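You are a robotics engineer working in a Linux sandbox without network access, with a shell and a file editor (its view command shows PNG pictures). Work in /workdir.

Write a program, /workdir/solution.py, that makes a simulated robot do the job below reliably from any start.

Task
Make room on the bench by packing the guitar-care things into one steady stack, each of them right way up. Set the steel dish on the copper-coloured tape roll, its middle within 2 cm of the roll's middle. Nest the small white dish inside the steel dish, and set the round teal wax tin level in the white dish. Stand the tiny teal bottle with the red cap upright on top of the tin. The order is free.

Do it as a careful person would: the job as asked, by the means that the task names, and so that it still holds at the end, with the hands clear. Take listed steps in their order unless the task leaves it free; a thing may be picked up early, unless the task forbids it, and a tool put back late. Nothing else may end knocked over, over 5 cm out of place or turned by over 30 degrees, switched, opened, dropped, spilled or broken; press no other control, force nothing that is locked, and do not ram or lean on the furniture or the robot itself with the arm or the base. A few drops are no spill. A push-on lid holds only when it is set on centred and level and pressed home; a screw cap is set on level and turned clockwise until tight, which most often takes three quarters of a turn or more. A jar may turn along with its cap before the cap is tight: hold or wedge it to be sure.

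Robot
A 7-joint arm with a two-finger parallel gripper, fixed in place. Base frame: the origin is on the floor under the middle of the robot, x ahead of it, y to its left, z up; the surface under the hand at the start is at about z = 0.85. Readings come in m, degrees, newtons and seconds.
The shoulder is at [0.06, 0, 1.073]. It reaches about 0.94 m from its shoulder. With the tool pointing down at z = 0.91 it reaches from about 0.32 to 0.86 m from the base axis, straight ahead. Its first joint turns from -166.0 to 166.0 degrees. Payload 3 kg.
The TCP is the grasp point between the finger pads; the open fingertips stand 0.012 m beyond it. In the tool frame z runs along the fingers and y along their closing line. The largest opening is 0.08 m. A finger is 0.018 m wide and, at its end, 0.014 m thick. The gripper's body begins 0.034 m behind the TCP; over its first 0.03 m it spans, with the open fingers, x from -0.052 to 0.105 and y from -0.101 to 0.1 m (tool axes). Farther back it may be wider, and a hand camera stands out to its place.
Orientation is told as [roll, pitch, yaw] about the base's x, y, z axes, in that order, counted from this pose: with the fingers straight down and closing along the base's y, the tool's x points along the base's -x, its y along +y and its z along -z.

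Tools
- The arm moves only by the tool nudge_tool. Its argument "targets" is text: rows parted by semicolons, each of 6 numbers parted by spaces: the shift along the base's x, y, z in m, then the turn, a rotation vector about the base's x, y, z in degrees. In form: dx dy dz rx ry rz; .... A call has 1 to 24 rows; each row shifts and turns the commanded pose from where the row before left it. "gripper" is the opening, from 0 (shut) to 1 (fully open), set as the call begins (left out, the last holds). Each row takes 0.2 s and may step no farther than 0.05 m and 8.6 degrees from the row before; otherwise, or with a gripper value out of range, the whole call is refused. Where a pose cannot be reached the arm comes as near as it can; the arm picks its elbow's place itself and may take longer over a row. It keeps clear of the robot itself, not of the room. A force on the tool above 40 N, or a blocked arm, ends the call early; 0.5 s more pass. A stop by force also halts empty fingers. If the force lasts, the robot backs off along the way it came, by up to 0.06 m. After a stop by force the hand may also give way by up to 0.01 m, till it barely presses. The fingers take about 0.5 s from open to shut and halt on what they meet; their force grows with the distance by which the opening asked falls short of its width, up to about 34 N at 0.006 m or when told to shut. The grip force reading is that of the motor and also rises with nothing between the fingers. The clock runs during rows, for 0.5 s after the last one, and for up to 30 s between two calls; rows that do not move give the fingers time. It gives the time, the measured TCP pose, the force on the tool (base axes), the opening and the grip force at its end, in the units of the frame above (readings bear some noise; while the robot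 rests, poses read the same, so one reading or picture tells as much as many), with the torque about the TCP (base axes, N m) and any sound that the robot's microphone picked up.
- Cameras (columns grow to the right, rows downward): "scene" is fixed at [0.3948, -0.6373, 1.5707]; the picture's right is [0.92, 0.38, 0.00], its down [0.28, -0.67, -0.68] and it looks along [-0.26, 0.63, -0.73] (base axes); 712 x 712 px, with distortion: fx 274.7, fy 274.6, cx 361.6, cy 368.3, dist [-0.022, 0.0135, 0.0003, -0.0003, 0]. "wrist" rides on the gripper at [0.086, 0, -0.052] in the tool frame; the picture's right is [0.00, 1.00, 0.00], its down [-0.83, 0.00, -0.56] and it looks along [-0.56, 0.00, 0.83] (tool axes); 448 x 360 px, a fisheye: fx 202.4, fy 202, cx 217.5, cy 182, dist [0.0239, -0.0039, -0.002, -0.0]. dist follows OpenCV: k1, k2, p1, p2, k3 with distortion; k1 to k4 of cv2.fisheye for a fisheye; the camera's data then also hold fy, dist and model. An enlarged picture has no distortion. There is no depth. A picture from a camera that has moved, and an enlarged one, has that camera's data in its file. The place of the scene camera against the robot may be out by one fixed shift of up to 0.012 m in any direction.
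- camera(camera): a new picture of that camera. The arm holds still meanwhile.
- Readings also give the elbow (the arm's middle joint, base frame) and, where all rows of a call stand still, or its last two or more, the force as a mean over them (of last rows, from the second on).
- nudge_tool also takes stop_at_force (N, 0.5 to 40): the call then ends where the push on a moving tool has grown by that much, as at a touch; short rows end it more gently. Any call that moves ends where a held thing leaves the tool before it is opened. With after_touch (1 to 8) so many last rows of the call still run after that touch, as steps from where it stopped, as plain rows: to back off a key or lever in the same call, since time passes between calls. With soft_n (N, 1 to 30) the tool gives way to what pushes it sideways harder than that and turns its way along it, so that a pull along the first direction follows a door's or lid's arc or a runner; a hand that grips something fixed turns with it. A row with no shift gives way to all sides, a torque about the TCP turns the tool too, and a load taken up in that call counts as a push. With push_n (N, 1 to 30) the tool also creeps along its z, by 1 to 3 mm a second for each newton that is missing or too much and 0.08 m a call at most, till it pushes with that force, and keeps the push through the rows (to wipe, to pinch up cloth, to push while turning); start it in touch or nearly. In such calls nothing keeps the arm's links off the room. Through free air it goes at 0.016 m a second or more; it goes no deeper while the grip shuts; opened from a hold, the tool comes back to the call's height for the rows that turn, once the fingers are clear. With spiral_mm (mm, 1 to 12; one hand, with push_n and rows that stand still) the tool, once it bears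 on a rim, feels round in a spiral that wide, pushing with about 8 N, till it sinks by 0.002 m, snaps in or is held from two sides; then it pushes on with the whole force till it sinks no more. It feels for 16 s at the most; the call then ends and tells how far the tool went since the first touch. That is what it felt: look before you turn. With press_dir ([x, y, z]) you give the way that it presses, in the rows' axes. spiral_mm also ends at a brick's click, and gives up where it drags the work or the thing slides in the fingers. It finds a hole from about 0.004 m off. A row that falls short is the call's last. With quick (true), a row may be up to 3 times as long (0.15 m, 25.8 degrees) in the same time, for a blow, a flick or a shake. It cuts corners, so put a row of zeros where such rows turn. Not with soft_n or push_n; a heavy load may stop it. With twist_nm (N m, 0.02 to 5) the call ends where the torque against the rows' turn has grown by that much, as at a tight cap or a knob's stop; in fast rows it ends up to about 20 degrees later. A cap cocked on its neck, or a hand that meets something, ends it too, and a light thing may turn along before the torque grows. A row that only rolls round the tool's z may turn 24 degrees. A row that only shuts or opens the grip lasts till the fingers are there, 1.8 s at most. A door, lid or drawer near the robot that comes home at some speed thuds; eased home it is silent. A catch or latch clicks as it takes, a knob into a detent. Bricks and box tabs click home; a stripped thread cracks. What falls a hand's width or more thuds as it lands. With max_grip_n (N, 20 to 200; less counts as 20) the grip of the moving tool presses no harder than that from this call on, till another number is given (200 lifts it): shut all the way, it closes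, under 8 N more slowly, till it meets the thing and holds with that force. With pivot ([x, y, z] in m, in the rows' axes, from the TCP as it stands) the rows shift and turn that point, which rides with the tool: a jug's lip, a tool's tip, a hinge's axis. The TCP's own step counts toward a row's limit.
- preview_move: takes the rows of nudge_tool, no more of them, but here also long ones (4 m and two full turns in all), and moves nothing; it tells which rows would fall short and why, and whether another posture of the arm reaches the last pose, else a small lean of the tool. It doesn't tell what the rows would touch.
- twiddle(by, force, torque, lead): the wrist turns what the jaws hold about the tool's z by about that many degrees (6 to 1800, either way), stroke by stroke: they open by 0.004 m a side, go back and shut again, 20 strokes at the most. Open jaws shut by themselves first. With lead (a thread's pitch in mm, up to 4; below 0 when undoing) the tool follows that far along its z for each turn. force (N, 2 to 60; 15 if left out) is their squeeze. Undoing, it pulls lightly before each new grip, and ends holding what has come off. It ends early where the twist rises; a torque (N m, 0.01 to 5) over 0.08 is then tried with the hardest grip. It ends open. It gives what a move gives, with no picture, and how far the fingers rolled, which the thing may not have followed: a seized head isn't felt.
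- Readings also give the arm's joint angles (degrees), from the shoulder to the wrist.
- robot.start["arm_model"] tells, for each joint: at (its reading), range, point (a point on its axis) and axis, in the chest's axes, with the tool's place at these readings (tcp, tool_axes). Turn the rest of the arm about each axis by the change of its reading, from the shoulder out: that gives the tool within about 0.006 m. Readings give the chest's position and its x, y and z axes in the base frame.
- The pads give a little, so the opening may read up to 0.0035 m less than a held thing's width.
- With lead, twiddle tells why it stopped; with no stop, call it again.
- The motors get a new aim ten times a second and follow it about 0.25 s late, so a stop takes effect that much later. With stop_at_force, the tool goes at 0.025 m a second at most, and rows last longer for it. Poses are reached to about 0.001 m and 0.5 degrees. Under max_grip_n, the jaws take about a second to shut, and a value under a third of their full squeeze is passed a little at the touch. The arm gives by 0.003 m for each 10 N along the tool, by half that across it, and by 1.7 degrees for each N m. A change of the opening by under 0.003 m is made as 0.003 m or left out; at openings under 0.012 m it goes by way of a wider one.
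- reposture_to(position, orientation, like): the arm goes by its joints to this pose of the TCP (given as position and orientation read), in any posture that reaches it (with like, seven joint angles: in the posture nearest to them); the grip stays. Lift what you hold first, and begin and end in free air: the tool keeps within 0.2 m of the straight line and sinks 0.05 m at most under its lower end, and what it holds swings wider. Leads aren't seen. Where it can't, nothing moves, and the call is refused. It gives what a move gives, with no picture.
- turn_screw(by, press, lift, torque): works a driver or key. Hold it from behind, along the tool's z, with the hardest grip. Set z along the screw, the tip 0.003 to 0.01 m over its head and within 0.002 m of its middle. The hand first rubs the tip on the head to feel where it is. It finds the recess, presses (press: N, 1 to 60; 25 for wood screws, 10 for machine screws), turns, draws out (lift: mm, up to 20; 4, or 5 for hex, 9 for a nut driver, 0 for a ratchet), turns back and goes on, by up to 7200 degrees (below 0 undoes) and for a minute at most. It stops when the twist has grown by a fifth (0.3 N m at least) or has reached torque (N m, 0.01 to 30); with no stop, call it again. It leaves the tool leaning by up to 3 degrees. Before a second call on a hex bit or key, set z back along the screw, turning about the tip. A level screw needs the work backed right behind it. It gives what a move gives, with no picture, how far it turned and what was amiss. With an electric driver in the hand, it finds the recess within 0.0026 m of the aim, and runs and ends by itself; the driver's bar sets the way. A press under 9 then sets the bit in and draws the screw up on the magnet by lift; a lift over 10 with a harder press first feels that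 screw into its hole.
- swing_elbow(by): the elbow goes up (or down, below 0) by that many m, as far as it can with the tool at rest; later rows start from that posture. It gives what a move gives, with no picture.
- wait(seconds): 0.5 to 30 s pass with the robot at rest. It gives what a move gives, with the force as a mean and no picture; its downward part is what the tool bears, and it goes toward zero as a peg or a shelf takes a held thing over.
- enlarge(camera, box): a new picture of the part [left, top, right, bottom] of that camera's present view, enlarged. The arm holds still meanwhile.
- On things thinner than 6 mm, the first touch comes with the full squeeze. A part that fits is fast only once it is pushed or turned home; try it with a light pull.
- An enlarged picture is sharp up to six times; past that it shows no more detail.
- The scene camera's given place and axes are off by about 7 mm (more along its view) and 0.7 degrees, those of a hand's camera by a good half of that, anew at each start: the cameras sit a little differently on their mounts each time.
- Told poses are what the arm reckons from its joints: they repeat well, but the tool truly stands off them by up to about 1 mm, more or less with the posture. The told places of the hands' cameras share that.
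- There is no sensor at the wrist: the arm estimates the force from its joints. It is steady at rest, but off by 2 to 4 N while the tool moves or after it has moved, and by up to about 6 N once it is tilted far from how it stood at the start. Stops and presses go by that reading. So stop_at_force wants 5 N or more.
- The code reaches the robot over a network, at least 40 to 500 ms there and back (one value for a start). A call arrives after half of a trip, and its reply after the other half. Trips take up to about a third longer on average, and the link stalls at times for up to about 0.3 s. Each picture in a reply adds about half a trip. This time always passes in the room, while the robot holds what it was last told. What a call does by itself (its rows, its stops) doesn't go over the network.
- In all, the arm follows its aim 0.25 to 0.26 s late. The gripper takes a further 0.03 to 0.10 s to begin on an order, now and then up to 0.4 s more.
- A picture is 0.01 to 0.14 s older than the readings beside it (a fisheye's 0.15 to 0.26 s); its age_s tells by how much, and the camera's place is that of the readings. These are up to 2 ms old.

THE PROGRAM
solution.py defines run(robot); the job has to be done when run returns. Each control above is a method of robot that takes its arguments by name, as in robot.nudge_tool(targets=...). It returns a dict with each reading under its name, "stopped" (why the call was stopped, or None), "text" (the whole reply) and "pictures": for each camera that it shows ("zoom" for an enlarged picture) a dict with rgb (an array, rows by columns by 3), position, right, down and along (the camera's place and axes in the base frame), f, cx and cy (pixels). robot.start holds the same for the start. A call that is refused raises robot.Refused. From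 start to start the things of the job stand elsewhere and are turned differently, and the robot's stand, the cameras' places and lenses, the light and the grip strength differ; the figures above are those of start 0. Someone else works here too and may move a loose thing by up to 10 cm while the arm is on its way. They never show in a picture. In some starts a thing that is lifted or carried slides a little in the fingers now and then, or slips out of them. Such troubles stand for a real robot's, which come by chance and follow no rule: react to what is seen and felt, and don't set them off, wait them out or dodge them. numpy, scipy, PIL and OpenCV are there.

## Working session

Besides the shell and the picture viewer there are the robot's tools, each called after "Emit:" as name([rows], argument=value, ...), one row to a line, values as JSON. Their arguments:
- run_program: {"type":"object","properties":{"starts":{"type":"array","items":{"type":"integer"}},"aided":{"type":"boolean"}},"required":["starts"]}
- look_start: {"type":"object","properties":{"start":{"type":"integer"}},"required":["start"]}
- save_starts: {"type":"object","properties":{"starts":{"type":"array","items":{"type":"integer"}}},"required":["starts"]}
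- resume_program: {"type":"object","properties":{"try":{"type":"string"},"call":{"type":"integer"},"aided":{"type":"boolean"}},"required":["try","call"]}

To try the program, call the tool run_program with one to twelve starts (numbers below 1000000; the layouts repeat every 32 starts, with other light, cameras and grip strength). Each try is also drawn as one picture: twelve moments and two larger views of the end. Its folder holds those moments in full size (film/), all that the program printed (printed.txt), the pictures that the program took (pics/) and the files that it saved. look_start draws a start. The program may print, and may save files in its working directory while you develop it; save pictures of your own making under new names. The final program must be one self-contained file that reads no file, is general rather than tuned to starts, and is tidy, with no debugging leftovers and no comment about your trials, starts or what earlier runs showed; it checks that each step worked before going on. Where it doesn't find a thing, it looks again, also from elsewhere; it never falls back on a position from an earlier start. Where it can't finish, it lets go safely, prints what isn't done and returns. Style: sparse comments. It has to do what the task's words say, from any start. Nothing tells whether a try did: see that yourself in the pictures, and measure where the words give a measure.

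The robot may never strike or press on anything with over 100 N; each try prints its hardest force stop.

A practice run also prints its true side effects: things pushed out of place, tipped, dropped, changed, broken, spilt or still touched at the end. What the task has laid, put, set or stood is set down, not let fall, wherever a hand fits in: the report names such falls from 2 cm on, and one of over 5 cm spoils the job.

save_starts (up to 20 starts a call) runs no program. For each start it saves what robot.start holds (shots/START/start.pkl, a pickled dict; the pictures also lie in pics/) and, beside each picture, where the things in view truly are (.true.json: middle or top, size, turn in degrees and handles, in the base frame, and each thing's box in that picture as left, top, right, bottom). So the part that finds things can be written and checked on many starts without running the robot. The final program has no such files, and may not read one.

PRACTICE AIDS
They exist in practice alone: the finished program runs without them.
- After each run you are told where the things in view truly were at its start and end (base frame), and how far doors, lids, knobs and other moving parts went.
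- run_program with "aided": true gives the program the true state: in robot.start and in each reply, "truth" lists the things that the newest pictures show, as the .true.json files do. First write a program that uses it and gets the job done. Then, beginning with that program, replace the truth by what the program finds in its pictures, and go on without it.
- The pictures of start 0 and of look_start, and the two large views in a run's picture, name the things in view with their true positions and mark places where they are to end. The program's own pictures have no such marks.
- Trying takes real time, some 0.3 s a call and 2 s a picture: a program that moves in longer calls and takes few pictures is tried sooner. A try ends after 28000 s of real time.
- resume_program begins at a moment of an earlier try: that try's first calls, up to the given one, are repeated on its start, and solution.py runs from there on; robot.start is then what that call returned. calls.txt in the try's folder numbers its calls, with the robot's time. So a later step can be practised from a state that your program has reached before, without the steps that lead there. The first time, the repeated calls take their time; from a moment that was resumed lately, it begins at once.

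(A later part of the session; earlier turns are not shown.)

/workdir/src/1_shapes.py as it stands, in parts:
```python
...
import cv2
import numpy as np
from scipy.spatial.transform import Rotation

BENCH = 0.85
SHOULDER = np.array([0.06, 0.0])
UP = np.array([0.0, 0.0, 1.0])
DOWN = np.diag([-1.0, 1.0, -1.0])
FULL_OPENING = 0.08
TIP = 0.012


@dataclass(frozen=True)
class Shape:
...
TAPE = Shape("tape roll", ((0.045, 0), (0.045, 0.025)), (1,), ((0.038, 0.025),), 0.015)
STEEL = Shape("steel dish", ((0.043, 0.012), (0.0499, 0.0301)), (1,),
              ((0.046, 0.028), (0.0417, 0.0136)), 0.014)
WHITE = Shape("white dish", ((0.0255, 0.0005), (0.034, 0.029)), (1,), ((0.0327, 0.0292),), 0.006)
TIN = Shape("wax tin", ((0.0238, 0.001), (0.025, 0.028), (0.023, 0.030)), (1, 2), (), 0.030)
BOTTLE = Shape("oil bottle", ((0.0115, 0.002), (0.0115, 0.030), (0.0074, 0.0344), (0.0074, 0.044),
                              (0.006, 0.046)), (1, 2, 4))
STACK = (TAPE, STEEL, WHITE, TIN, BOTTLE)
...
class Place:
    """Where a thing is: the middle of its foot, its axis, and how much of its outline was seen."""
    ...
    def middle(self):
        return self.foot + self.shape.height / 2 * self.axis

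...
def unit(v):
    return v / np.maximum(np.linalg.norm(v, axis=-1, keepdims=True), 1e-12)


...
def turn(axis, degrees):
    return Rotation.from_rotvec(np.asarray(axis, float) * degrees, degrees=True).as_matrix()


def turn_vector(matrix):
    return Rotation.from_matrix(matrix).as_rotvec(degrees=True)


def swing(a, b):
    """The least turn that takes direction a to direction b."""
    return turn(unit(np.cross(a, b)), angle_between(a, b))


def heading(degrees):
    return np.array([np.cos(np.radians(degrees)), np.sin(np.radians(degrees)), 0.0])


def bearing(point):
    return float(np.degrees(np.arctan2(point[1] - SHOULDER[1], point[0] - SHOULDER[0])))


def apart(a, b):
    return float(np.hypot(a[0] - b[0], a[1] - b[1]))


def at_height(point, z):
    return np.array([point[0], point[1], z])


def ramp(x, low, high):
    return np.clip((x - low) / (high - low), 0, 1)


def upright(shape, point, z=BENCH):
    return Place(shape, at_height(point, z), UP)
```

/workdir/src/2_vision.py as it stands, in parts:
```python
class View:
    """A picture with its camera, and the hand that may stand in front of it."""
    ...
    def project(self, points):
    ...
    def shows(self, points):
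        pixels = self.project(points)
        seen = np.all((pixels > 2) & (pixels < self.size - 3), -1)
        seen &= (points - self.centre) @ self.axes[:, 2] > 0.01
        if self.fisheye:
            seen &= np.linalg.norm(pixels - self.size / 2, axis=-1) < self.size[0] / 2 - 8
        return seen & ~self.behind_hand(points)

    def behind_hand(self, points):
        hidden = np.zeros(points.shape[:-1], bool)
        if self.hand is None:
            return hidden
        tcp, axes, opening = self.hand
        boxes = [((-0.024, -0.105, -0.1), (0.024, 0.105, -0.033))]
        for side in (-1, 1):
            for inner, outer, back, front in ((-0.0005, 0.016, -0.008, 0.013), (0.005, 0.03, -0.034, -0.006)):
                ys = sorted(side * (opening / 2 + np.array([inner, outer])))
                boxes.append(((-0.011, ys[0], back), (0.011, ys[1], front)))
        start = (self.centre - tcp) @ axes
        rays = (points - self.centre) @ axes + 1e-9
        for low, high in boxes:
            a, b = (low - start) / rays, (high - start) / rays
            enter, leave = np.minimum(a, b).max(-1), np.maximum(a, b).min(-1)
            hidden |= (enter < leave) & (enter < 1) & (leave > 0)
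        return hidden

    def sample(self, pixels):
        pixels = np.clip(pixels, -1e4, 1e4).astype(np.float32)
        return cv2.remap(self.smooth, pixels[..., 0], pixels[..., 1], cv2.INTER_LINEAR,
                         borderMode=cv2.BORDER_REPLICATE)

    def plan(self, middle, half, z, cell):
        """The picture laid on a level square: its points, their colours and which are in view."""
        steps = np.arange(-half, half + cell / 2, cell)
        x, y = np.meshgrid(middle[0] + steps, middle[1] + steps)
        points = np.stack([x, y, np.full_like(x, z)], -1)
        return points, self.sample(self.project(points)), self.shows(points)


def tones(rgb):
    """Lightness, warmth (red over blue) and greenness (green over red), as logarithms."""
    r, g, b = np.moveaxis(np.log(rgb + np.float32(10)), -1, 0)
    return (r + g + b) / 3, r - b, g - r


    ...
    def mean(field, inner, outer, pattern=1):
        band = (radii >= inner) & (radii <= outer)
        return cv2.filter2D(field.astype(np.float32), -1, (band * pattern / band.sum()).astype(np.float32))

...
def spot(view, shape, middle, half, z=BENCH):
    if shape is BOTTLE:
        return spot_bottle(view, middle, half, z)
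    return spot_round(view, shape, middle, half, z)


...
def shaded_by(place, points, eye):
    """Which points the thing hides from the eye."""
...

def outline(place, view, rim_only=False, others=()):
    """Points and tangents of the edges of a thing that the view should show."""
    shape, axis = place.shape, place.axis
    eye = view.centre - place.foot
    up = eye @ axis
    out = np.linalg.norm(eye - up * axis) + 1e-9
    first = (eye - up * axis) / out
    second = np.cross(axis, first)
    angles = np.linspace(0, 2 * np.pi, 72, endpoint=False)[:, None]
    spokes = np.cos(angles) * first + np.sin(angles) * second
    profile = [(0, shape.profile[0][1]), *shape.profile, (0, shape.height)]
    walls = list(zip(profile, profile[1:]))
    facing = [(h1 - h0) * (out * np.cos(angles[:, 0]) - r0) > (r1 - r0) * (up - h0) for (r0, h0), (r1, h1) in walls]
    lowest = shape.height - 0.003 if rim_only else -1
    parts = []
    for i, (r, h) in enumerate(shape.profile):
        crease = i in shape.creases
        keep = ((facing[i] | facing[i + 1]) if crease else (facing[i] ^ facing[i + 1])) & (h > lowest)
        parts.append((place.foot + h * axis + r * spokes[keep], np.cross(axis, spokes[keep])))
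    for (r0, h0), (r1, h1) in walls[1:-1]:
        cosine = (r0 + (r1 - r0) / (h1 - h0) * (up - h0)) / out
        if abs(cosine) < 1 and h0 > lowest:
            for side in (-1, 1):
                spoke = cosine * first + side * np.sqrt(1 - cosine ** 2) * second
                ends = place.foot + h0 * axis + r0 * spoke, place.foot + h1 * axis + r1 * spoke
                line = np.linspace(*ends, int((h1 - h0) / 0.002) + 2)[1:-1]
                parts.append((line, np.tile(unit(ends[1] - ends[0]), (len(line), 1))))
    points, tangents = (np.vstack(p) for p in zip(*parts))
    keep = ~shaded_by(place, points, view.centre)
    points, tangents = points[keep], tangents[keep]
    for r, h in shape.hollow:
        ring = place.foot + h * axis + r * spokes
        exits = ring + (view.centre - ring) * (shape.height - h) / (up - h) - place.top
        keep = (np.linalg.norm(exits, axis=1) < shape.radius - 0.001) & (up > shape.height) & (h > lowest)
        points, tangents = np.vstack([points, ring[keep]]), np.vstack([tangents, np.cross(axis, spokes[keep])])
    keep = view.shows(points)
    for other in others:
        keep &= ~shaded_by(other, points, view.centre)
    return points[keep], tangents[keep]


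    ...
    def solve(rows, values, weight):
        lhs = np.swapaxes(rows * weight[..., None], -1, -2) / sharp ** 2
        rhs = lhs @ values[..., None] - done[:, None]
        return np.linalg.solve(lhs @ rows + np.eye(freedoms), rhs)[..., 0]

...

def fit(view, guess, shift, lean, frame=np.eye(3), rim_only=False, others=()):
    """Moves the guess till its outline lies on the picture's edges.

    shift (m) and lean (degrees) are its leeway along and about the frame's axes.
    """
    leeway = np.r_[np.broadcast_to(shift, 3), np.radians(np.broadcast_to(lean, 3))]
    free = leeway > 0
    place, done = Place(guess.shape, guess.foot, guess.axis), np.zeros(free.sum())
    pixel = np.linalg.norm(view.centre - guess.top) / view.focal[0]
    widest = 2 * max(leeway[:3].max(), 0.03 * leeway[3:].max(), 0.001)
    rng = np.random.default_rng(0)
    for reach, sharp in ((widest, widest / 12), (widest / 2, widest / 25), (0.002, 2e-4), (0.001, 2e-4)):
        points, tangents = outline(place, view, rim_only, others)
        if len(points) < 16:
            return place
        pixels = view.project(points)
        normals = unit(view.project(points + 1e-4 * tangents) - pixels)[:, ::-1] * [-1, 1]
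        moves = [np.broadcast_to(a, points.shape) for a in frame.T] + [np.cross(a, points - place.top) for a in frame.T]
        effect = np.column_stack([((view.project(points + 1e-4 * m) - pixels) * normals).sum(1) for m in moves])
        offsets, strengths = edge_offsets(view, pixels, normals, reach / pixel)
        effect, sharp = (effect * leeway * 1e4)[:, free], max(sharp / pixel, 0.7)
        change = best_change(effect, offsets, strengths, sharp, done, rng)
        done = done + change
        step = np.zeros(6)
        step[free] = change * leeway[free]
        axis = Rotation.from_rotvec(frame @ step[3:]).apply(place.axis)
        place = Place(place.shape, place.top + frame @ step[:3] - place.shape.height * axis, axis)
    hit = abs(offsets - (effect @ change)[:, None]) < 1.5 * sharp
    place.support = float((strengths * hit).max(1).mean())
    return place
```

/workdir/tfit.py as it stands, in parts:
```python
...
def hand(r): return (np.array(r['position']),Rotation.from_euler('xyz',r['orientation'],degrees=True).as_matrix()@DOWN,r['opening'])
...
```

View /workdir/v/fit1.png

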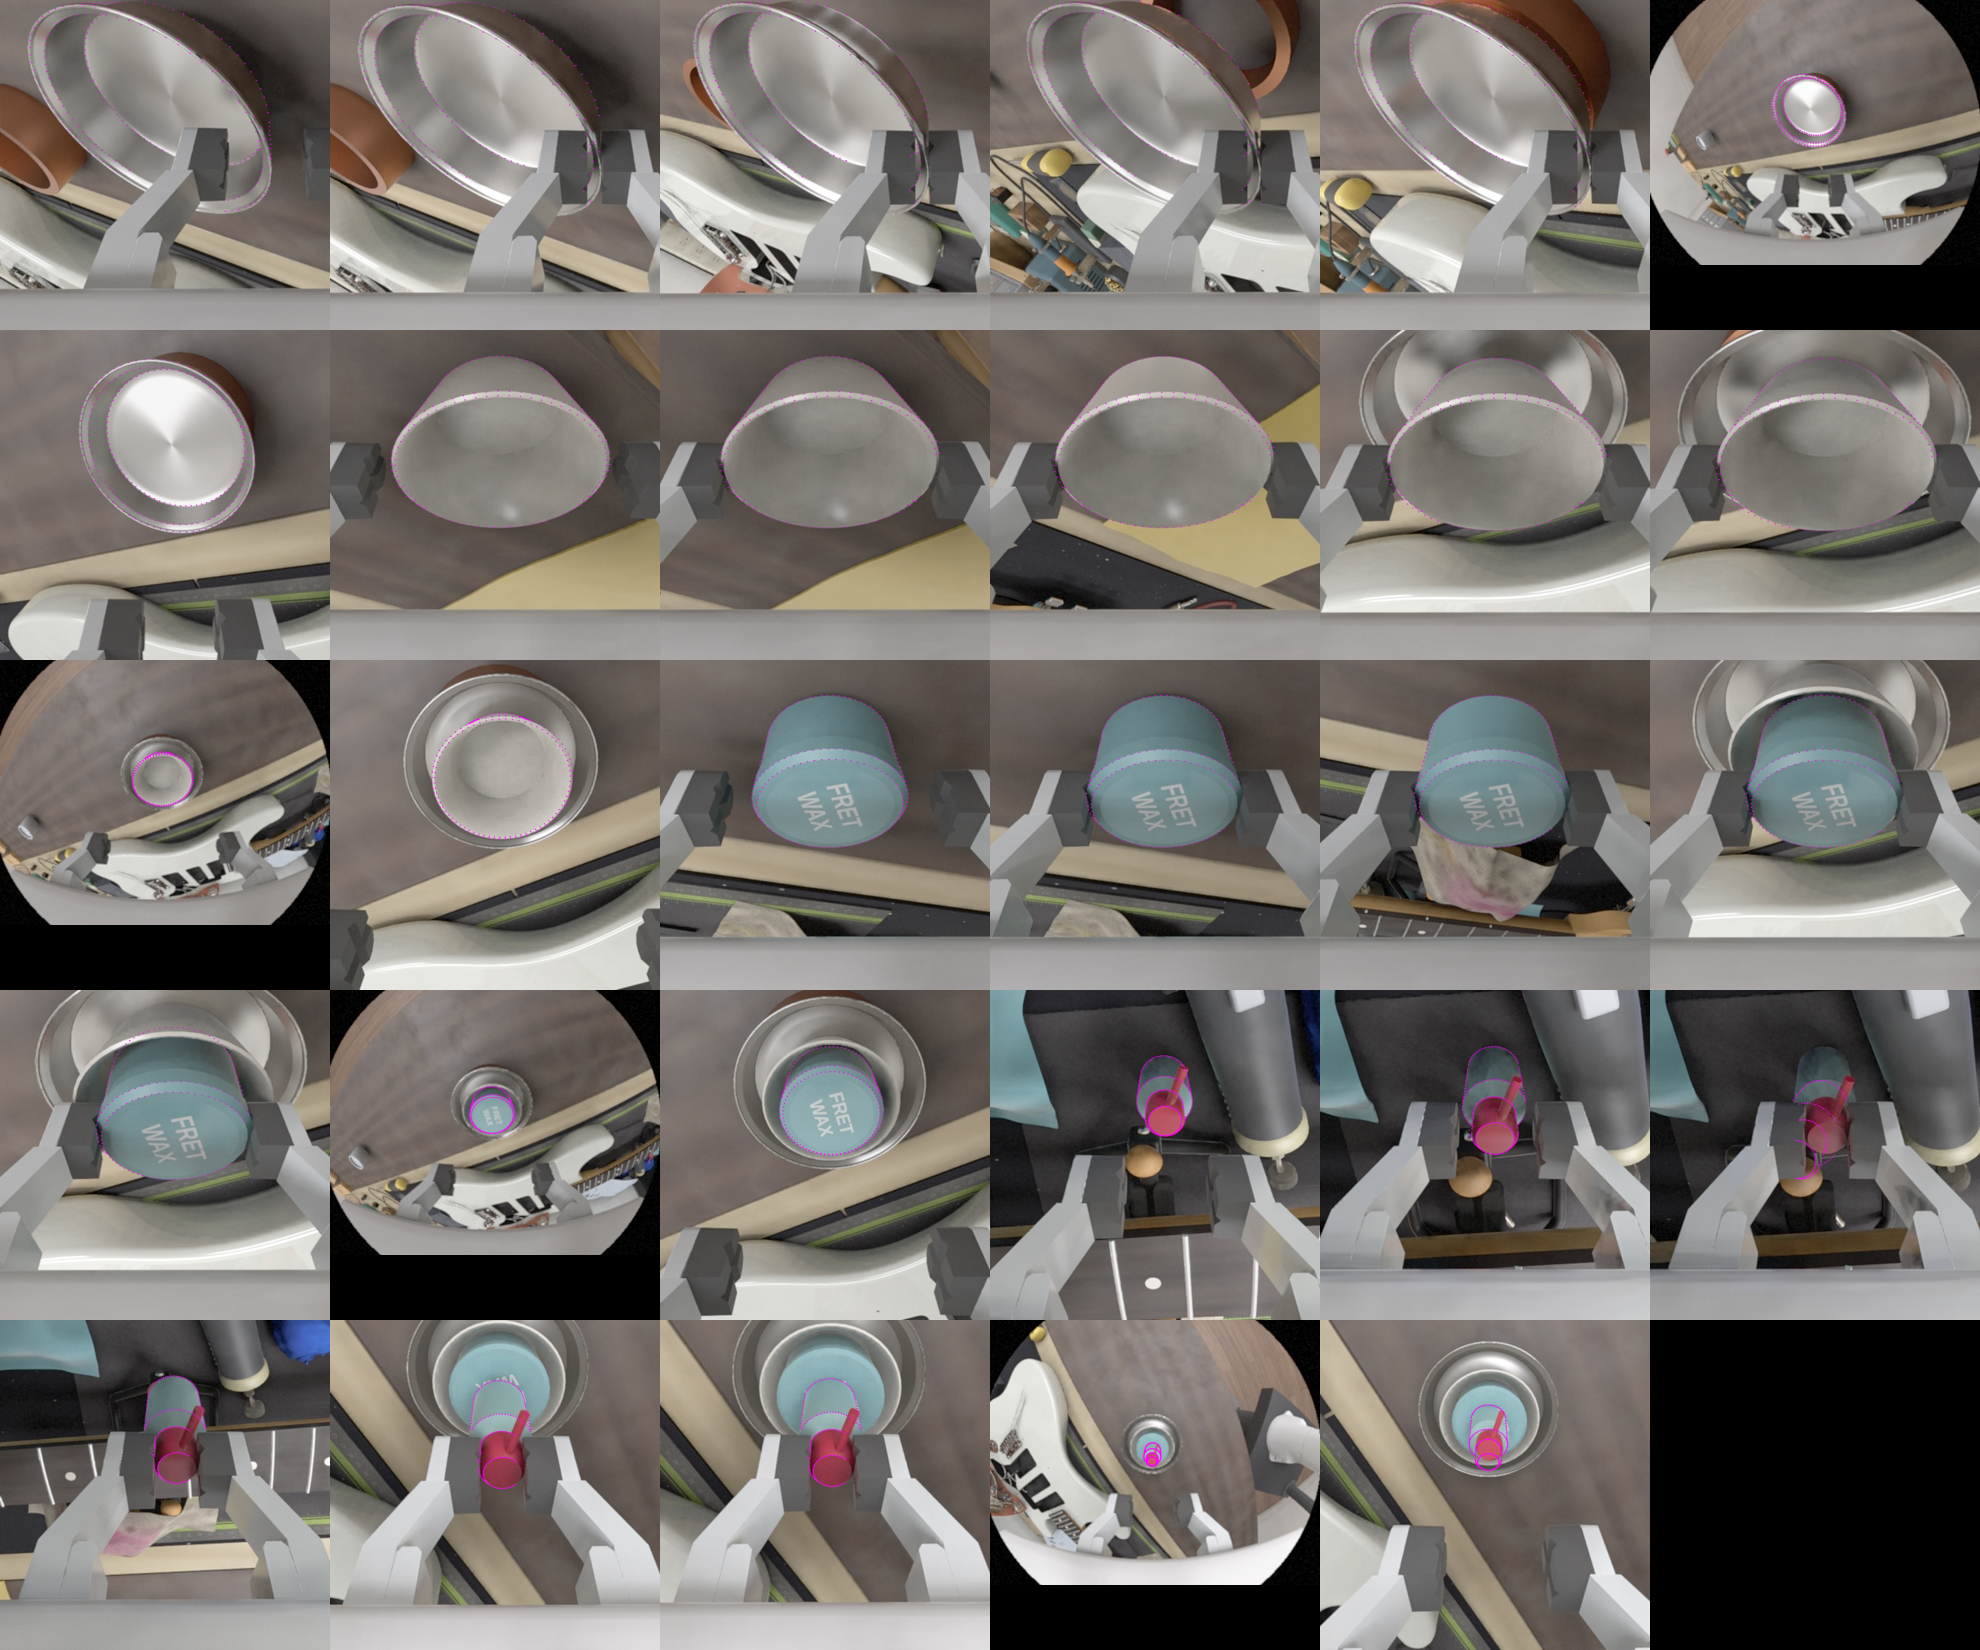

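```bash
cd /workdir; python3 - <<'E'
import pickle,numpy as np
for i in range(0,32):
    s=pickle.load(open(f'shots/{i}/start.pkl','rb')); p=np.array(s['position'])
    print(i,round(np.degrees(np.arctan2(p[1],p[0]-0.06))),round(np.hypot(p[1],p[0]-0.06),2),p[2],s['orientation'],s['chest position'][2],end=' | ')
E
cat >> src/2_vision.py <<'E'


def best_fit(view, guess, shift, lean, others=()):
    """The best of several fits, begun at and around the guess."""
    rng = np.random.default_rng(0)
    best = fit(view, guess, shift, lean, others)
    for _ in range(5):
        if best.support > 0.72:
            break
        axis = turn(rng.normal(0, 0.5, 3), lean) @ guess.axis
        start = Place(guess.shape, guess.foot + rng.normal(0, 0.5, 3) * shift, axis)
        best = max(best, fit(view, start, shift, lean, others), key=lambda place: place.support)
    return best


def bench_normal(view, middle):
    """The direction across the bench, away from the robot, from the straight edges around a point."""
    _, rgb, seen = view.plan(middle, 0.25, BENCH + 0.03, 0.002)
    light = cv2.GaussianBlur(tones(rgb)[0], (0, 0), 1.5)
    dx, dy = (cv2.Scharr(light, cv2.CV_32F, *order, scale=1 / 32) for order in ((1, 0), (0, 1)))
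    weight = ramp(np.hypot(dx, dy), 0.03, 0.1) * cv2.erode(seen.astype(np.float32), np.ones((9, 9)))
    turns = np.round(np.degrees(np.arctan2(dy, dx)) - bearing(middle) + 45).astype(int) % 90
    votes = np.bincount(turns.ravel(), weight.ravel(), 90)
    return bearing(middle) + np.convolve(votes, np.ones(5), "same").argmax() - 45


class Clutter:
    """Tells what stands out from the bare bench top around a thing."""

    def __init__(self, view, place):
        self.view, self.place = view, place
        points, rgb, seen = view.plan(place.foot, 0.12, BENCH, 0.005)
        seen &= ~shaded_by(place, points.reshape(-1, 3), view.centre).reshape(seen.shape)
        self.bare = np.median(np.log(rgb[seen] + 10), axis=0)

    def oddness(self, points):
        colour = np.log(self.view.sample(self.view.project(points)) + 10) - self.bare
        light = colour.mean(-1)
        tint = np.linalg.norm(colour - light[..., None], axis=-1)
        return np.where(self.view.shows(points), np.maximum(ramp(light, 0.4, 0.7), ramp(tint, 0.12, 0.22)), 0.3)

    def under(self, points):
        """0 to 1 for each point. With no bare bench between it and the robot, it is likely off the edge."""
        feet = points * [1, 1, 0] + (BENCH + 0.015) * UP
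        inward = unit((np.r_[SHOULDER, 0] - feet) * [1, 1, 0])
        odd = self.oddness(feet[:, None] + np.arange(0, 0.25, 0.01)[:, None] * inward[:, None])
        on_bench = (odd < 0.2).sum(1) >= 3
        return odd[:, 0] * np.where(on_bench, 1, 0.3) * ~shaded_by(self.place, feet, self.view.centre)
E
python3 - <<'E'
s=open('/workdir/src/2_vision.py').read()
s=s.replace('def outline(place, view, rim_only=False, others=()):','def outline(place, view, others=()):')
s=s.replace('''    lowest = shape.height - 0.003 if rim_only else -1
''','')
s=s.replace('''        crease = i in shape.creases
        keep = ((facing[i] | facing[i + 1]) if crease else (facing[i] ^ facing[i + 1])) & (h > lowest)
''','''        keep = (facing[i] | facing[i + 1]) if i in shape.creases else (facing[i] ^ facing[i + 1])
''')
s=s.replace('if abs(cosine) < 1 and h0 > lowest:','if abs(cosine) < 1:').replace(' & (up > shape.height) & (h > lowest)',' & (up > shape.height)')
s=s.replace('def fit(view, guess, shift, lean, frame=np.eye(3), rim_only=False, others=()):','def fit(view, guess, shift, lean, others=()):')
s=s.replace('''    """Moves the guess till its outline lies on the picture's edges.

    shift (m) and lean (degrees) are its leeway along and about the frame's axes.
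    """
''','''    """Moves the guess, with a leeway of shift (m) and lean (degrees), till its outline lies on edges."""
''')
s=s.replace('outline(place, view, rim_only, others)','outline(place, view, others)')
s=s.replace('''        moves = [np.broadcast_to(a, points.shape) for a in frame.T] + [np.cross(a, points - place.top) for a in frame.T]
''','''        moves = [*np.eye(3), *(np.cross(a, points - place.top) for a in np.eye(3))]
''')
s=s.replace('frame @ step','step')
s=s.replace('''        tcp, axes, opening = self.hand
''','''        pose, opening = self.hand
''').replace('(self.centre - tcp) @ axes','(self.centre - pose.tcp) @ pose.axes').replace('(points - self.centre) @ axes + 1e-9','(points - self.centre) @ pose.axes + 1e-9')
open('/workdir/src/2_vision.py','w').write(s)
E
cat > src/3_arm.py <<'E'


class Setback(Exception):
    """A step went wrong; it may be tried again."""


@dataclass
class Pose:
    tcp: np.ndarray
    axes: np.ndarray

    def moved(self, shift):
        return Pose(self.tcp + shift, self.axes)

    def backed(self, distance):
        return self.moved(-distance * self.axes[:, 2])

    def at_least(self, z):
        return self.moved(max(0, z - self.tcp[2]) * UP)

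    def to_tool(self, place):
        return Place(place.shape, (place.foot - self.tcp) @ self.axes, place.axis @ self.axes)

    def to_base(self, place):
        return Place(place.shape, self.tcp + self.axes @ place.foot, self.axes @ place.axis)

    @property
    def attitude(self):
        """The yaw, counted from the hand's bearing, and the lean, as a turn vector in the yawed axes."""
        lean = swing(-UP, self.axes[:, 2])
        closing = lean.T @ self.axes[:, 1]
        yaw = np.degrees(np.arctan2(-closing[0], closing[1]))
        return np.r_[(yaw - bearing(self.tcp) + 135) % 360 - 135, turn(UP, -yaw) @ turn_vector(lean)]


def posed(tcp, yaw=0.0, lean=(0, 0, 0)):
    return Pose(tcp, turn(UP, bearing(tcp) + yaw) @ turn(lean, 1) @ DOWN)


def around(angle, radius, z):
    return at_height(SHOULDER, z) + radius * heading(angle)


def row(a, b):
    return np.r_[b.tcp - a.tcp, turn_vector(b.axes @ a.axes.T)]


def route(start, end, step):
    """Poses along the straight line, bent so as to keep off the robot's own stand."""
    first, last = start.attitude, end.attitude
    angles = bearing(start.tcp), bearing(end.tcp)
    if abs(angles[1] - angles[0]) > 130:
        attitude = (first + last) / 2
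        half = posed(around(np.mean(angles), 0.36, (start.tcp[2] + end.tcp[2]) / 2), attitude[0], attitude[1:])
        return route(start, half, step) + route(half, end, step)
    nearest = min(0.33, apart(start.tcp, SHOULDER), apart(end.tcp, SHOULDER))

    def at(share):
        tcp, attitude = start.tcp + share * (end.tcp - start.tcp), first + share * (last - first)
        tcp = tcp + max(0, nearest - apart(tcp, SHOULDER)) * heading(bearing(tcp))
        return posed(tcp, attitude[0], attitude[1:])

    shares = np.linspace(0, 1, 40)
    poses = [at(share) for share in shares]
    rows = np.array([row(a, b) for a, b in zip(poses, poses[1:])])
    sizes = np.maximum(np.linalg.norm(rows[:, :3], axis=1) / step, np.linalg.norm(rows[:, 3:], axis=1) / 7.5)
    total = np.r_[0, np.cumsum(sizes + 1e-6)]
    marks = np.linspace(0, total[-1], int(np.ceil(total[-1])) + 1)[1:]
    return [at(share) for share in np.interp(marks, total, shares)]


class Arm:
    def __init__(self, robot):
        self.robot = robot
        self.model = {key: np.array(value) for key, value in robot.start["arm_model"].items()}
        self.chest = np.array(robot.start["chest position"])
        self.note(robot.start)

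    def note(self, reply):
        axes = Rotation.from_euler("xyz", reply["orientation"], degrees=True).as_matrix() @ DOWN
        self.pose = Pose(np.array(reply["position"]), axes)
        self.opening = reply["opening"]

    def send(self, rows, **options):
        """Runs the rows; tells why they were stopped, if they were."""
        for i in range(0, len(rows), 24):
            targets = "; ".join(" ".join(f"{value:.5f}" for value in r) for r in rows[i:i + 24])
            reply = self.robot.nudge_tool(targets=targets, **options)
            self.note(reply)
            if reply["stopped"]:
                return reply["stopped"]
        return None

    def move(self, end, step=0.04, **options):
        poses = [self.pose, *route(self.pose, end, step), end]
        return self.send([row(a, b) for a, b in zip(poses, poses[1:])], **options)

    def go(self, end, step=0.04, exact=False, **options):
        """Moves to the pose, and insists on arriving."""
        for _ in range(3):
            stopped = self.move(end, step, **options)
            if stopped:
                raise Setback(stopped)
            miss = row(self.pose, end)
            miss = max(np.linalg.norm(miss[:3]), 0.002 * np.linalg.norm(miss[3:]))
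            if miss < (0.0007 if exact else 0.003):
                return
        if miss > 0.004:
            raise Setback("the arm can't reach a pose")

    def travel(self, end):
        """Takes the empty hand up, over everything low, and down to the pose."""
        for pose in (self.pose.at_least(CRUISE), end.at_least(CRUISE), end):
            if np.linalg.norm(row(self.pose, pose)) > 0.003:
                self.go(pose)

    def grip(self, width):
        self.send([np.zeros(6)] * 2, gripper=min(1.0, width / FULL_OPENING))

    def forward(self, joints):
        """The tool's pose at these joint angles, and how each joint moves it."""
        axes, shift, points, pivots = np.eye(3), self.chest, [], []
        for point, pivot, change in zip(self.model["point"], self.model["axis"], joints - self.model["at"]):
            points.append(shift + axes @ point)
            pivots.append(axes @ pivot)
            axes = axes @ turn(unit(pivot), change)
            shift = points[-1] - axes @ point
        pose = Pose(shift + axes @ self.model["tcp"], axes @ self.model["tool_axes"].T)
        return pose, np.hstack([np.radians(np.cross(pivots, pose.tcp - points)), pivots]).T

    def reaches(self, pose):
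        """Whether the arm takes the pose, elbow up, with some play left in every joint."""
        joints = np.array([bearing(pose.tcp), 25, 0, 110, 0, 60, -pose.attitude[0]])
        low, high = (self.model["range"] + [5, -5]).T
        low[2], high[2], low[3] = 0, 0, 44
        weight = np.array([200, 200, 200, 1, 1, 1])
        for _ in range(20):
            now, effect = self.forward(joints)
            miss = row(now, pose) * weight
            if np.linalg.norm(miss) < 0.1:
                return True
            effect = effect * weight[:, None] * (high > low)
            change = np.linalg.solve(effect.T @ effect + 0.002 * np.eye(7), effect.T @ miss)
            joints = np.clip(joints + change * min(1, 30 / abs(change).max()), low, high)
        return False
E
cat > src/4_eyes.py <<'E'


class Eyes:
    """The two cameras, with the wrist camera's true seat on the hand."""

    def __init__(self, robot, arm):
        self.robot, self.arm = robot, arm
        self.mount = np.zeros(6)
        self.first, self.first_pose = robot.start["pictures"]["wrist"], arm.pose
        self.start_views = [View(robot.start["pictures"]["scene"]), self.on_hand(self.first)]

    def on_hand(self, picture):
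        return View(picture, self.mount, (self.arm.pose, self.arm.opening))

    def scene(self):
        return View(self.robot.camera(camera="scene")["pictures"]["scene"])

    def wide(self):
        return self.on_hand(self.robot.camera(camera="wrist")["pictures"]["wrist"])

    def close_up(self, *places, margin=0.012):
        """An enlarged wrist picture that holds these places."""
        then, now = self.first_pose, self.arm.pose
        rims = [end + (place.shape.radius + margin) * swing(UP, place.axis) @ heading(angle)
                for place in places for end in (place.foot, place.top) for angle in range(0, 360, 30)]
        first = self.start_views[1]
        pixels = first.project(then.tcp + (np.array(rims) - now.tcp) @ now.axes @ then.axes.T)
        low, high = pixels.min(0), pixels.max(0)
        side = int(np.clip((high - low).max(), first.size[0] / 6, first.size[1] - 40))
        left, top = np.clip((low + high - side) / 2, 0, first.size - side - 1).astype(int).tolist()
        reply = self.robot.enlarge(camera="wrist", box=[left, top, left + side, top + side])
        return self.on_hand(reply["pictures"]["zoom"])

    def measure(self, guess, shift=(0.005, 0.005, 0.003), lean=3, others=()):
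        """The thing's place, from a close-up of the guess; None if it isn't there."""
        place = best_fit(self.close_up(guess), guess, shift, lean, others)
        return place if place.support > SURE else None

    def search(self, view, shape, middle, half, z=BENCH, others=()):
        """The thing's place, if it stands at that height within half (m) of middle."""
        for _, guess in spot(view, shape, middle, half, z)[:3]:
            place = self.measure(guess, (0.008, 0.008, 0.004), others=others)
            if place and abs(place.foot[2] - z) < 0.015:
                return place
        return None

    def calibrate(self, tape):
        """Finds how the wrist camera really sits, from views all round the roll."""
        self.mount = np.zeros(6)
        sights = []
        for yaw, height in ((-60, 0.19), (-60, 0.09), (30, 0.09), (120, 0.09), (120, 0.19)):
            radius = np.clip(apart(tape.foot, SHOULDER), 0.3, 0.76)
            self.arm.go(posed(around(bearing(tape.foot), radius, BENCH + height), yaw))
            view = self.close_up(tape, margin=0.02)
            tape = best_fit(view, upright(TAPE, tape.foot), (0.008, 0.008, 0.004), 1)
            if tape.support < SURE:
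                raise Setback("the tape roll is no longer where it was")
            sights.append((view, (tape.top - view.centre) @ view.axes, tape.axis @ view.axes))

        def misfit(x):
            top, twist = at_height(x[6:], BENCH + TAPE.height), Rotation.from_rotvec(x[3:6])
            parts = [x[:3] / 0.003, x[3:6] / 0.006]
            for view, seen, axis in sights:
                parts.append((view.centre + view.axes @ (x[:3] + twist.apply(seen)) - top) / 0.0004)
                parts.append((view.axes @ twist.apply(axis) - UP) / 0.006)
            return np.concatenate(parts)

        solved = least_squares(misfit, np.r_[self.mount, tape.foot[:2]], x_scale=0.001)
        if abs(solved.fun).max() > 5:
            raise Setback("the views of the tape roll disagree")
        self.mount = solved.x[:6]
        return upright(TAPE, solved.x[6:])
E
cat > src/5_job.py <<'E'


@dataclass(frozen=True)
class Grip:
    """How a thing is held: the TCP's offset from its foot, the hand's lean, and openings."""
    offset: tuple
    roll: float
    ready: float
    held: tuple
    loose: float


GRIPS = {
    STEEL: Grip((0, 0.0479, 0.0293), -20, 0.026, (0.002, 0.009), 0.020),
    WHITE: Grip((0, 0, 0.032), 0, 0.080, (0.060, 0.071), 0.080),
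    TIN: Grip((0, 0, 0.033), 0, 0.070, (0.043, 0.052), 0.056),
    BOTTLE: Grip((0, 0, 0.046), 0, 0.024, (0.011, 0.024), 0.030),
}


def hand_points(opening):
    """Points on the undersides of the fingers, the gripper's body and the camera, in tool axes."""
    slabs = [((-0.024, 0.024), (-0.104, 0.104), -0.034), ((-0.052, -0.03), (-0.015, 0.015), -0.036),
             ((0.08, 0.106), (-0.013, 0.013), -0.046)]
    for side in (-1, 1):
        slabs.append(((-0.009, 0.009), side * (opening / 2 + np.array([0.002, 0.014])), TIP))
        slabs.append(((-0.01, 0.01), side * (opening / 2 + np.array([0.014, 0.026])), -0.012))
    return np.array([(x, y, z) for xs, ys, z in slabs for x in np.linspace(*xs, 3)
                     for y in np.linspace(*ys, int(abs(ys[1] - ys[0]) / 0.012) + 2)])


def gaps(place, points):
    """The distance of each point from the thing, taken as a solid cylinder."""
    up = (points - place.middle) @ place.axis
    out = np.linalg.norm(points - place.middle - up[:, None] * place.axis, axis=1)
    return np.hypot(np.maximum(out - place.shape.radius, 0), np.maximum(abs(up) - place.shape.height / 2, 0))


def awkwardness(pose, opening, clutter, neighbours):
    points = pose.tcp + hand_points(opening) @ pose.axes.T
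    low = ramp(points[:, 2], BENCH + 0.085, BENCH + 0.04)
    margins = [np.zeros(3), *(0.02 * heading(angle) for angle in range(0, 360, 90))]
    cost = sum((clutter.under(points + margin) * low).mean() for margin in margins)
    cost += sum(3 * ramp(gaps(place, points).min(), 0.025, 0) ** 2 for place in neighbours)
    return cost + abs(pose.attitude[0] - 20) / 1500


def stand_off(shape, point):
    """A pose high over the clear front of the bench from which the wrist camera sees the point."""
    distance = apart(point, SHOULDER)
    if shape is BOTTLE:
        return posed(around(bearing(point), np.clip(distance - 0.12, 0.36, 0.52), BENCH + 0.32), 180, (0, 30, 0))
    return posed(around(bearing(point), np.clip(distance - 0.045, 0.32, 0.5), BENCH + 0.3))


def seat_on(base):
    return base.foot + base.shape.seat * UP


def sits_on(place, base):
    return apart(place.foot, base.foot) < 0.009 and abs(place.foot[2] - seat_on(base)[2]) < 0.004 and place.tilt < 4


class Job:
    def __init__(self, robot):
        self.arm = Arm(robot)
        self.eyes = Eyes(robot, self.arm)
        self.stack = []
        self.last_seen = {}
        self.stack_clutter = None
        self.held = None
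        self.taken_at = None

    def look_near(self, shape, point):
        self.arm.travel(stand_off(shape, point))
        view = self.eyes.wide()
        place = self.eyes.search(view, shape, point, 0.15)
        if place:
            self.last_seen[shape] = place
        return place, view

    def hints(self, shape):
        """Points worth a closer look: where it was last seen, then what ever wider views suggest."""
        def suggested(*views):
            spots = [s for view in views for s in spot(view, shape, SHOULDER, 0.93)]
            return [place.foot for _, place in sorted(spots, key=lambda s: -s[0])[:3]]

        if shape in self.last_seen:
            yield self.last_seen[shape].foot
        yield from suggested(*self.eyes.start_views)
        for angle in (70, 25, -25, -70):
            self.arm.travel(stand_off(shape, around(angle, 0.6, BENCH)))
            yield from suggested(self.eyes.wide(), self.eyes.scene())

    def find(self, shape):
        """The thing's place, and the wide view that showed it."""
        tried = []
        for point in self.hints(shape):
            if abs(bearing(point)) < 130 and all(apart(point, other) > 0.06 for other in tried):
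                tried.append(point)
                place, view = self.look_near(shape, point)
                if place:
                    return place, view
        raise Setback(f"the {shape.name} is nowhere to be seen")

    def easiest(self, poses, opening, clutter, neighbours, rise):
        for pose in sorted(poses, key=lambda p: awkwardness(p, opening, clutter, neighbours)):
            if self.arm.reaches(pose) and self.arm.reaches(pose.moved(rise * UP)):
                return pose
        raise Setback("no pose of the hand is within reach")

    def choose_grasp(self, place, view):
        grip = GRIPS[place.shape]
        if place.shape is BOTTLE:
            # It stands between neighbours, so the hand comes in square to the bench, camera outward.
            yaw = bench_normal(view, place.foot) - 4
            for lean in range(14, 27):
                axes = turn(UP, yaw) @ turn((0, 1, 0), -lean) @ turn(UP, 180) @ DOWN
                pose = Pose(place.foot + 0.042 * UP, axes).backed(0.006)
                if self.arm.reaches(pose) and self.arm.reaches(pose.moved(0.09 * UP)):
                    return pose
            raise Setback("the bottle is out of reach")
        poses = [Pose(place.foot + turn(UP, yaw) @ (np.array(grip.offset) * [1, side, 1]),
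                      turn(UP, yaw) @ turn((side, 0, 0), grip.roll) @ DOWN)
                 for yaw in range(0, 360, 10) for side in ((1, -1) if grip.roll else (1,))]
        return self.easiest(poses, grip.ready, Clutter(view, place), self.stack, 0.12)

    def pick(self, shape):
        place, view = self.find(shape)
        grip, grasp = GRIPS[shape], self.choose_grasp(place, view)
        self.arm.grip(grip.ready)
        self.arm.travel(grasp.backed(0.13 if shape is BOTTLE else 0.09))
        for distance in (0.03, 0.02):
            seen = self.eyes.measure(place)
            if seen is None:
                raise Setback(f"the {shape.name} is no longer where it was")
            grasp = grasp.moved(seen.middle - place.middle)
            place = self.last_seen[shape] = seen
            self.arm.go(grasp.backed(distance), exact=True, stop_at_force=12)
        self.arm.go(grasp, stop_at_force=7)
        self.arm.grip(0)
        self.held, self.taken_at = self.arm.pose.to_tool(place), self.arm.pose
        self.check_grip()

    def check_grip(self):
        low, high = GRIPS[self.held.shape].held
        if not low < self.arm.opening < high:
            raise Setback(f"the {self.held.shape.name} isn't in the fingers")

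    def holding_at(self, foot, axes):
        """The pose that has the held thing level with its foot there, turning least from these axes."""
        axes = swing(axes @ self.held.axis, UP) @ axes
        return Pose(foot - axes @ self.held.foot, axes)

    def look_at_held(self):
        """Measures the thing in the fingers anew; gives it and the close-up, which shows the base too."""
        self.check_grip()
        guess = self.arm.pose.to_base(self.held)
        view = self.eyes.close_up(guess, self.stack[-1])
        place = best_fit(view, guess, 0.003, 6)
        if place.support < SURE:
            raise Setback(f"the {guess.shape.name} has shifted in the fingers")
        self.held = self.arm.pose.to_tool(place)
        return place, view

    def follow_stack(self, view, held):
        """Measures the top of the stack from beside the held thing, searching if it was moved."""
        was = self.stack[-1]
        now = best_fit(view, was, (0.004, 0.004, 0.001), 1, [held])
        if now.support < SURE:
            now = self.eyes.search(self.eyes.wide(), was.shape, was.foot, 0.15, was.foot[2], [held])
        if now is None:
            raise Setback("the stack is no longer where it was")
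        shift = (now.foot - was.foot) * [1, 1, 0]
        self.stack = [Place(place.shape, place.foot + shift, UP) for place in self.stack]

    def put(self):
        shape, arm = self.held.shape, self.arm
        grip = GRIPS[shape]
        height = max(BENCH + (0.085 if shape is BOTTLE else 0.058), self.stack[-1].top[2] + 0.012)
        poses = [self.holding_at(seat_on(self.stack[-1]), turn(UP, yaw) @ arm.pose.axes) for yaw in range(0, 360, 10)]
        axes = self.easiest(poses, grip.loose, self.stack_clutter, [], 0.1).axes
        arm.go(arm.pose.moved((height - arm.pose.to_base(self.held).foot[2]) * UP), 0.015)
        self.check_grip()
        if shape is BOTTLE and apart(arm.pose.tcp, SHOULDER) > 0.6:
            arm.go(arm.pose.moved(-0.26 * unit(arm.pose.axes[:, 2] * [1, 1, 0])), 0.025)
        for _ in range(5):
            arm.go(self.holding_at(at_height(self.stack[-1].foot, height), axes), 0.025)
            place, view = self.look_at_held()
            self.follow_stack(view, place)
            if apart(place.foot, self.stack[-1].foot) < 0.005:
                break
        seat = seat_on(self.stack[-1])
        arm.go(self.holding_at(at_height(seat, height - 0.003), axes), exact=True)
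        arm.move(self.holding_at(seat - 0.004 * UP, axes), 0.004, stop_at_force=5)
        place, _ = self.look_at_held()
        if apart(place.foot, seat) > 0.006 or abs(place.foot[2] - seat[2]) > 0.008:
            raise Setback(f"the {shape.name} doesn't come down on its seat")
        self.release()
        place = self.eyes.measure(upright(shape, seat, seat[2]), 0.004, 4, self.stack)
        if place is None or not sits_on(place, self.stack[-1]):
            raise Setback(f"the {shape.name} doesn't sit right")
        self.stack.append(upright(shape, place.foot, seat[2]))

    def release(self):
        self.arm.grip(GRIPS[self.held.shape].loose)
        self.held = None
        self.arm.go(self.arm.pose.backed(0.035), 0.01)
        self.arm.go(self.arm.pose.moved(0.035 * UP))

    def recover(self):
        """Leaves the hand empty and clear, having set down whatever it still holds."""
        arm = self.arm
        if self.held and arm.opening > 0.002:
            arm.move(arm.pose.at_least(self.taken_at.tcp[2] + 0.08), 0.015)
            arm.move(self.taken_at.at_least(arm.pose.tcp[2]), 0.025)
            arm.move(self.taken_at.moved(-0.003 * UP), 0.004, stop_at_force=5)
            arm.grip(GRIPS[self.held.shape].loose)
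        self.held = None
        arm.move(arm.pose.backed(0.03), 0.01)
        arm.move(arm.pose.at_least(CRUISE))

    def step(self):
        if self.stack:
            self.pick(STACK[len(self.stack)])
            self.put()
        else:
            tape, view = self.find(TAPE)
            self.stack_clutter = Clutter(view, tape)
            self.stack = [self.eyes.calibrate(tape)]

    def build(self):
        for _ in range(12):
            try:
                self.step()
            except Setback as setback:
                print(f"Setback: {setback}")
                self.recover()
            if len(self.stack) == len(STACK):
                return


def run(robot):
    job = Job(robot)
    job.build()
    missing = [shape.name for shape in STACK[len(job.stack):]]
    print(f"Not stacked: {', '.join(missing)}." if missing else "The stack is complete.")
E
python3 - <<'E'
s=open('/workdir/src/1_shapes.py').read()
s=s.replace('import numpy as np\n','import numpy as np\nfrom scipy.optimize import least_squares\n').replace('TIP = 0.012\n','TIP = 0.012\nCRUISE = BENCH + 0.16\nSURE = 0.5\n')
open('/workdir/src/1_shapes.py','w').write(s)
E
cat > harness.py <<'E'


# ---- dev harness ----
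import pickle as _pk, traceback as _tb
_LOG=[]; _run=run; _bf=best_fit; _T={}
_NM=dict(zip(STACK,['roll of copper tape','steel parts dish','small oil dish','wax tin','small oil bottle']))
def _f(v,k=1000,n=1): return np.round(np.asarray(v)*k,n).tolist()
def best_fit(view,guess,shift,lean,others=()):
    p=_bf(view,guess,shift,lean,others); t=_T.get(_NM.get(guess.shape))
    print('    fit',guess.shape.name,'pic',len(_LOG)-1,'sup %.2f'%p.support,'foot',_f(p.foot,1,4),'tilt %.1f'%p.tilt,'d',_f(p.foot-guess.foot),*(['ERR',_f(p.middle-t['centre']),t['tilt']] if t else []))
    _LOG[-1].setdefault('fits',[]).append((guess.shape.name,guess.foot,guess.axis,p.foot,p.axis,p.support,shift,lean,[(o.shape.name,o.foot,o.axis) for o in others]))
    return p
class _R:
    def __init__(s,r): s.r=r; s.start=r.start; s.Refused=r.Refused; s.last=r.start; s.n=0
    def __getattr__(s,k):
        def call(**a):
            o=getattr(s.r,k)(**a); s.n+=1
            for t in o.get('truth') or []: _T[t['name']]=t
            if 'position' in o:
                s.last=o; extra={x:o[x] for x in o if x not in ('stopped','text','clock','position','orientation','contact_force','mean force','wrist_torque','opening','grip_force','joint angles','elbow',"joints allow a turn about the tool's z of",'truth','chest position','chest axes','pictures')}
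                print('  #%d'%s.n,o['clock'],{x:v for x,v in a.items() if x!='targets'},o['position'],o['orientation'],'op',o['opening'],'F',o['contact_force'],'q',_f(o['joint angles'],1,0),o['stopped'] or '','SHORT' if 'out of reach' in o['text'] else '',extra or '')
            for c,p in (o.get('pictures') or {}).items():
                q=dict(p); q['rgb']=cv2.imencode('.jpg',p['rgb'][:,:,::-1],[1,97,cv2.IMWRITE_JPEG_SAMPLING_FACTOR,cv2.IMWRITE_JPEG_SAMPLING_FACTOR_444])[1]
                _LOG.append(dict(cam=c,n=s.n,pic=q,pos=s.last['position'],ori=s.last['orientation'],op=s.last['opening'],mount=_J[0].eyes.mount.copy(),truth=dict(_T)))
            return o
        return call
_J=[]
def _trace(cls,name):
    f=getattr(cls,name)
    def g(self,*a,**k):
        if cls is Job and not _J: _J.append(self)
        print(name,*[x.name if isinstance(x,Shape) else (_f(x,1,3) if isinstance(x,np.ndarray) else '') for x in a]); r=f(self,*a,**k)
        if name=='calibrate': print('  mount',_f(self.mount[:3]),_f(np.degrees(self.mount[3:]),1,2),'tape',_f(r.foot,1,4))
        if isinstance(r,Pose): print('  pose',_f(r.tcp,1,4),_f(r.attitude,1,1))
        return r
    setattr(cls,name,g)
for _n in ('step','find','look_near','choose_grasp','easiest','pick','put','release','recover'):
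    if hasattr(Job,_n): _trace(Job,_n)
_trace(Eyes,'calibrate')
def run(robot):
    try: _run(_R(robot))
    except Exception: print(_tb.format_exc())
    _pk.dump(_LOG,open('log.pkl','wb'))
E
cat > build.sh <<'E'
#!/bin/bash
cd /workdir; cat src/*.py > final.py
if [ "$1" = dev ]; then cat final.py harness.py > solution.py; else cp final.py solution.py; fi
python3 -c "import solution" && wc -l final.py
E
chmod +x build.sh; ./build.sh dev
cat > tarm.py <<'E'
from final import *
import pickle,time
class Rb: start=pickle.load(open('shots/0/start.pkl','rb'))
a=Arm(Rb); t=time.time()
p=posed(around(20,0.5,1.1),180,(0,30,0)); print(p.axes[:,2],p.axes[:,0],p.attitude)
for z in (0.88,0.94,1.04,1.15):
    print(z,[r for r in np.arange(0.2,0.9,0.02).round(2).tolist() if a.reaches(posed(around(20,r,z),0))][::1])
for lean in (14,18,22,26): print(lean,max(r for r in np.arange(0.7,0.95,0.005) if a.reaches(posed(around(20,r,0.90),180,(0,lean,0)))),max(r for r in np.arange(0.7,0.95,0.005) if a.reaches(posed(around(20,r,0.99),180,(0,lean,0)))))
print(time.time()-t)
R=route(a.pose,posed(around(-85,0.3,1.0),170,(10,0,0)),0.04); print(len(R),np.abs([row(x,y) for x,y in zip([a.pose]+R,R)]).max(0))
E
python3 tarm.py
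```

```text
0 67 0.53 1.1489 [0.0, 0.0, 0.0] 1.073 | 1 20 0.34 1.1984 [-0.1, 0.1, 0.1] 1.0729 | 2 2 0.48 1.1547 [0.0, 0.1, 0.0] 1.073 | 3 93 0.54 1.1027 [0.0, 0.0, 0.0] 1.0729 | 4 28 0.34 1.1154 [0.0, 0.0, -0.1] 1.0731 | 5 62 0.42 1.1755 [0.0, 0.0, 0.1] 1.073 | 6 101 0.49 1.1249 [0.0, -0.1, 0.0] 1.073 | 7 35 0.37 1.1563 [0.1, 0.0, 0.0] 1.073 | 8 -1 0.36 1.1721 [0.0, 0.0, 0.0] 1.073 | 9 95 0.42 1.1482 [0.0, 0.0, 0.0] 1.073 | 10 67 0.53 1.163 [0.0, 0.0, 0.0] 1.073 | 11 -2 0.36 1.0943 [0.0, 0.1, 0.0] 1.073 | 12 29 0.37 1.1159 [0.0, 0.0, 0.0] 1.0729 | 13 103 0.51 1.1512 [0.0, 0.0, 0.1] 1.0732 | 14 21 0.37 1.1438 [0.2, 0.1, 0.0] 1.0731 | 15 67 0.53 1.1518 [0.0, 0.0, 0.0] 1.0731 | 16 56 0.46 1.1658 [0.0, 0.0, 0.0] 1.0729 | 17 49 0.46 1.133 [0.0, 0.0, 0.0] 1.073 | 18 64 0.44 1.1836 [0.0, 0.0, 0.0] 1.073 | 19 25 0.49 1.1398 [0.0, 0.1, 0.0] 1.0731 | 20 -63 0.43 1.1793 [-0.1, 0.1, 0.1] 1.0729 | 21 24 0.47 1.1476 [0.0, 0.0, 0.0] 1.0729 | 22 11 0.48 1.1799 [0.0, 0.0, 0.1] 1.0731 | 23 60 0.5 1.1781 [0.0, 0.1, 0.0] 1.073 | 24 89 0.46 1.119 [0.0, 0.0, 0.0] 1.0731 | 25 83 0.42 1.0992 [0.0, 0.0, 0.0] 1.0728 | 26 63 0.46 1.1874 [0.0, 0.1, -0.1] 1.0729 | 27 92 0.49 1.1677 [0.0, 0.0, 0.0] 1.073 | 28 27 0.46 1.1008 [0.0, 0.1, -0.1] 1.073 | 29 -44 0.33 1.1934 [-0.1, 0.0, 0.1] 1.0729 | 30 16 0.35 1.1907 [0.1, 0.1, 0.1] 1.073 | 31 21 0.47 1.1995 [0.0, -0.1, 0.0] 1.0729 | 889 final.py
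[ 0.46984631  0.17101007 -0.8660254 ] [0.81379768 0.29619813 0.5       ] [ 1.80000000e+02 -3.63919688e-15  3.00000000e+01  0.00000000e+00]
0.88 [0.34, 0.36, 0.38, 0.4, 0.42, 0.44, 0.46, 0.48, 0.5, 0.52, 0.54, 0.56, 0.58, 0.6, 0.62, 0.64, 0.66, 0.68, 0.7, 0.72, 0.74, 0.76, 0.78]
0.94 [0.32, 0.34, 0.36, 0.38, 0.4, 0.42, 0.44, 0.46, 0.48, 0.5, 0.52, 0.54, 0.56, 0.58, 0.6, 0.62, 0.64, 0.66, 0.68, 0.7, 0.72, 0.74, 0.76, 0.78]
1.04 [0.26, 0.28, 0.3, 0.32, 0.34, 0.36, 0.38, 0.4, 0.42, 0.44, 0.46, 0.48, 0.5, 0.52, 0.54, 0.56, 0.58, 0.6, 0.62, 0.64, 0.66, 0.68, 0.7, 0.72, 0.74, 0.76]
1.15 [0.2, 0.22, 0.24, 0.26, 0.28, 0.3, 0.32, 0.34, 0.36, 0.38, 0.4, 0.42, 0.44, 0.46, 0.48, 0.5, 0.52, 0.54, 0.56, 0.58, 0.6, 0.62, 0.64, 0.66, 0.68, 0.7, 0.72, 0.74]
14 0.8450000000000001 0.8400000000000001
18 0.8550000000000001 0.8500000000000001
22 0.8700000000000001 0.8650000000000001
26 0.8800000000000001 0.8750000000000001
1.6757631301879883
26 [0.03791889 0.03667618 0.00763623 0.33312154 0.50871784 6.44859038]
```

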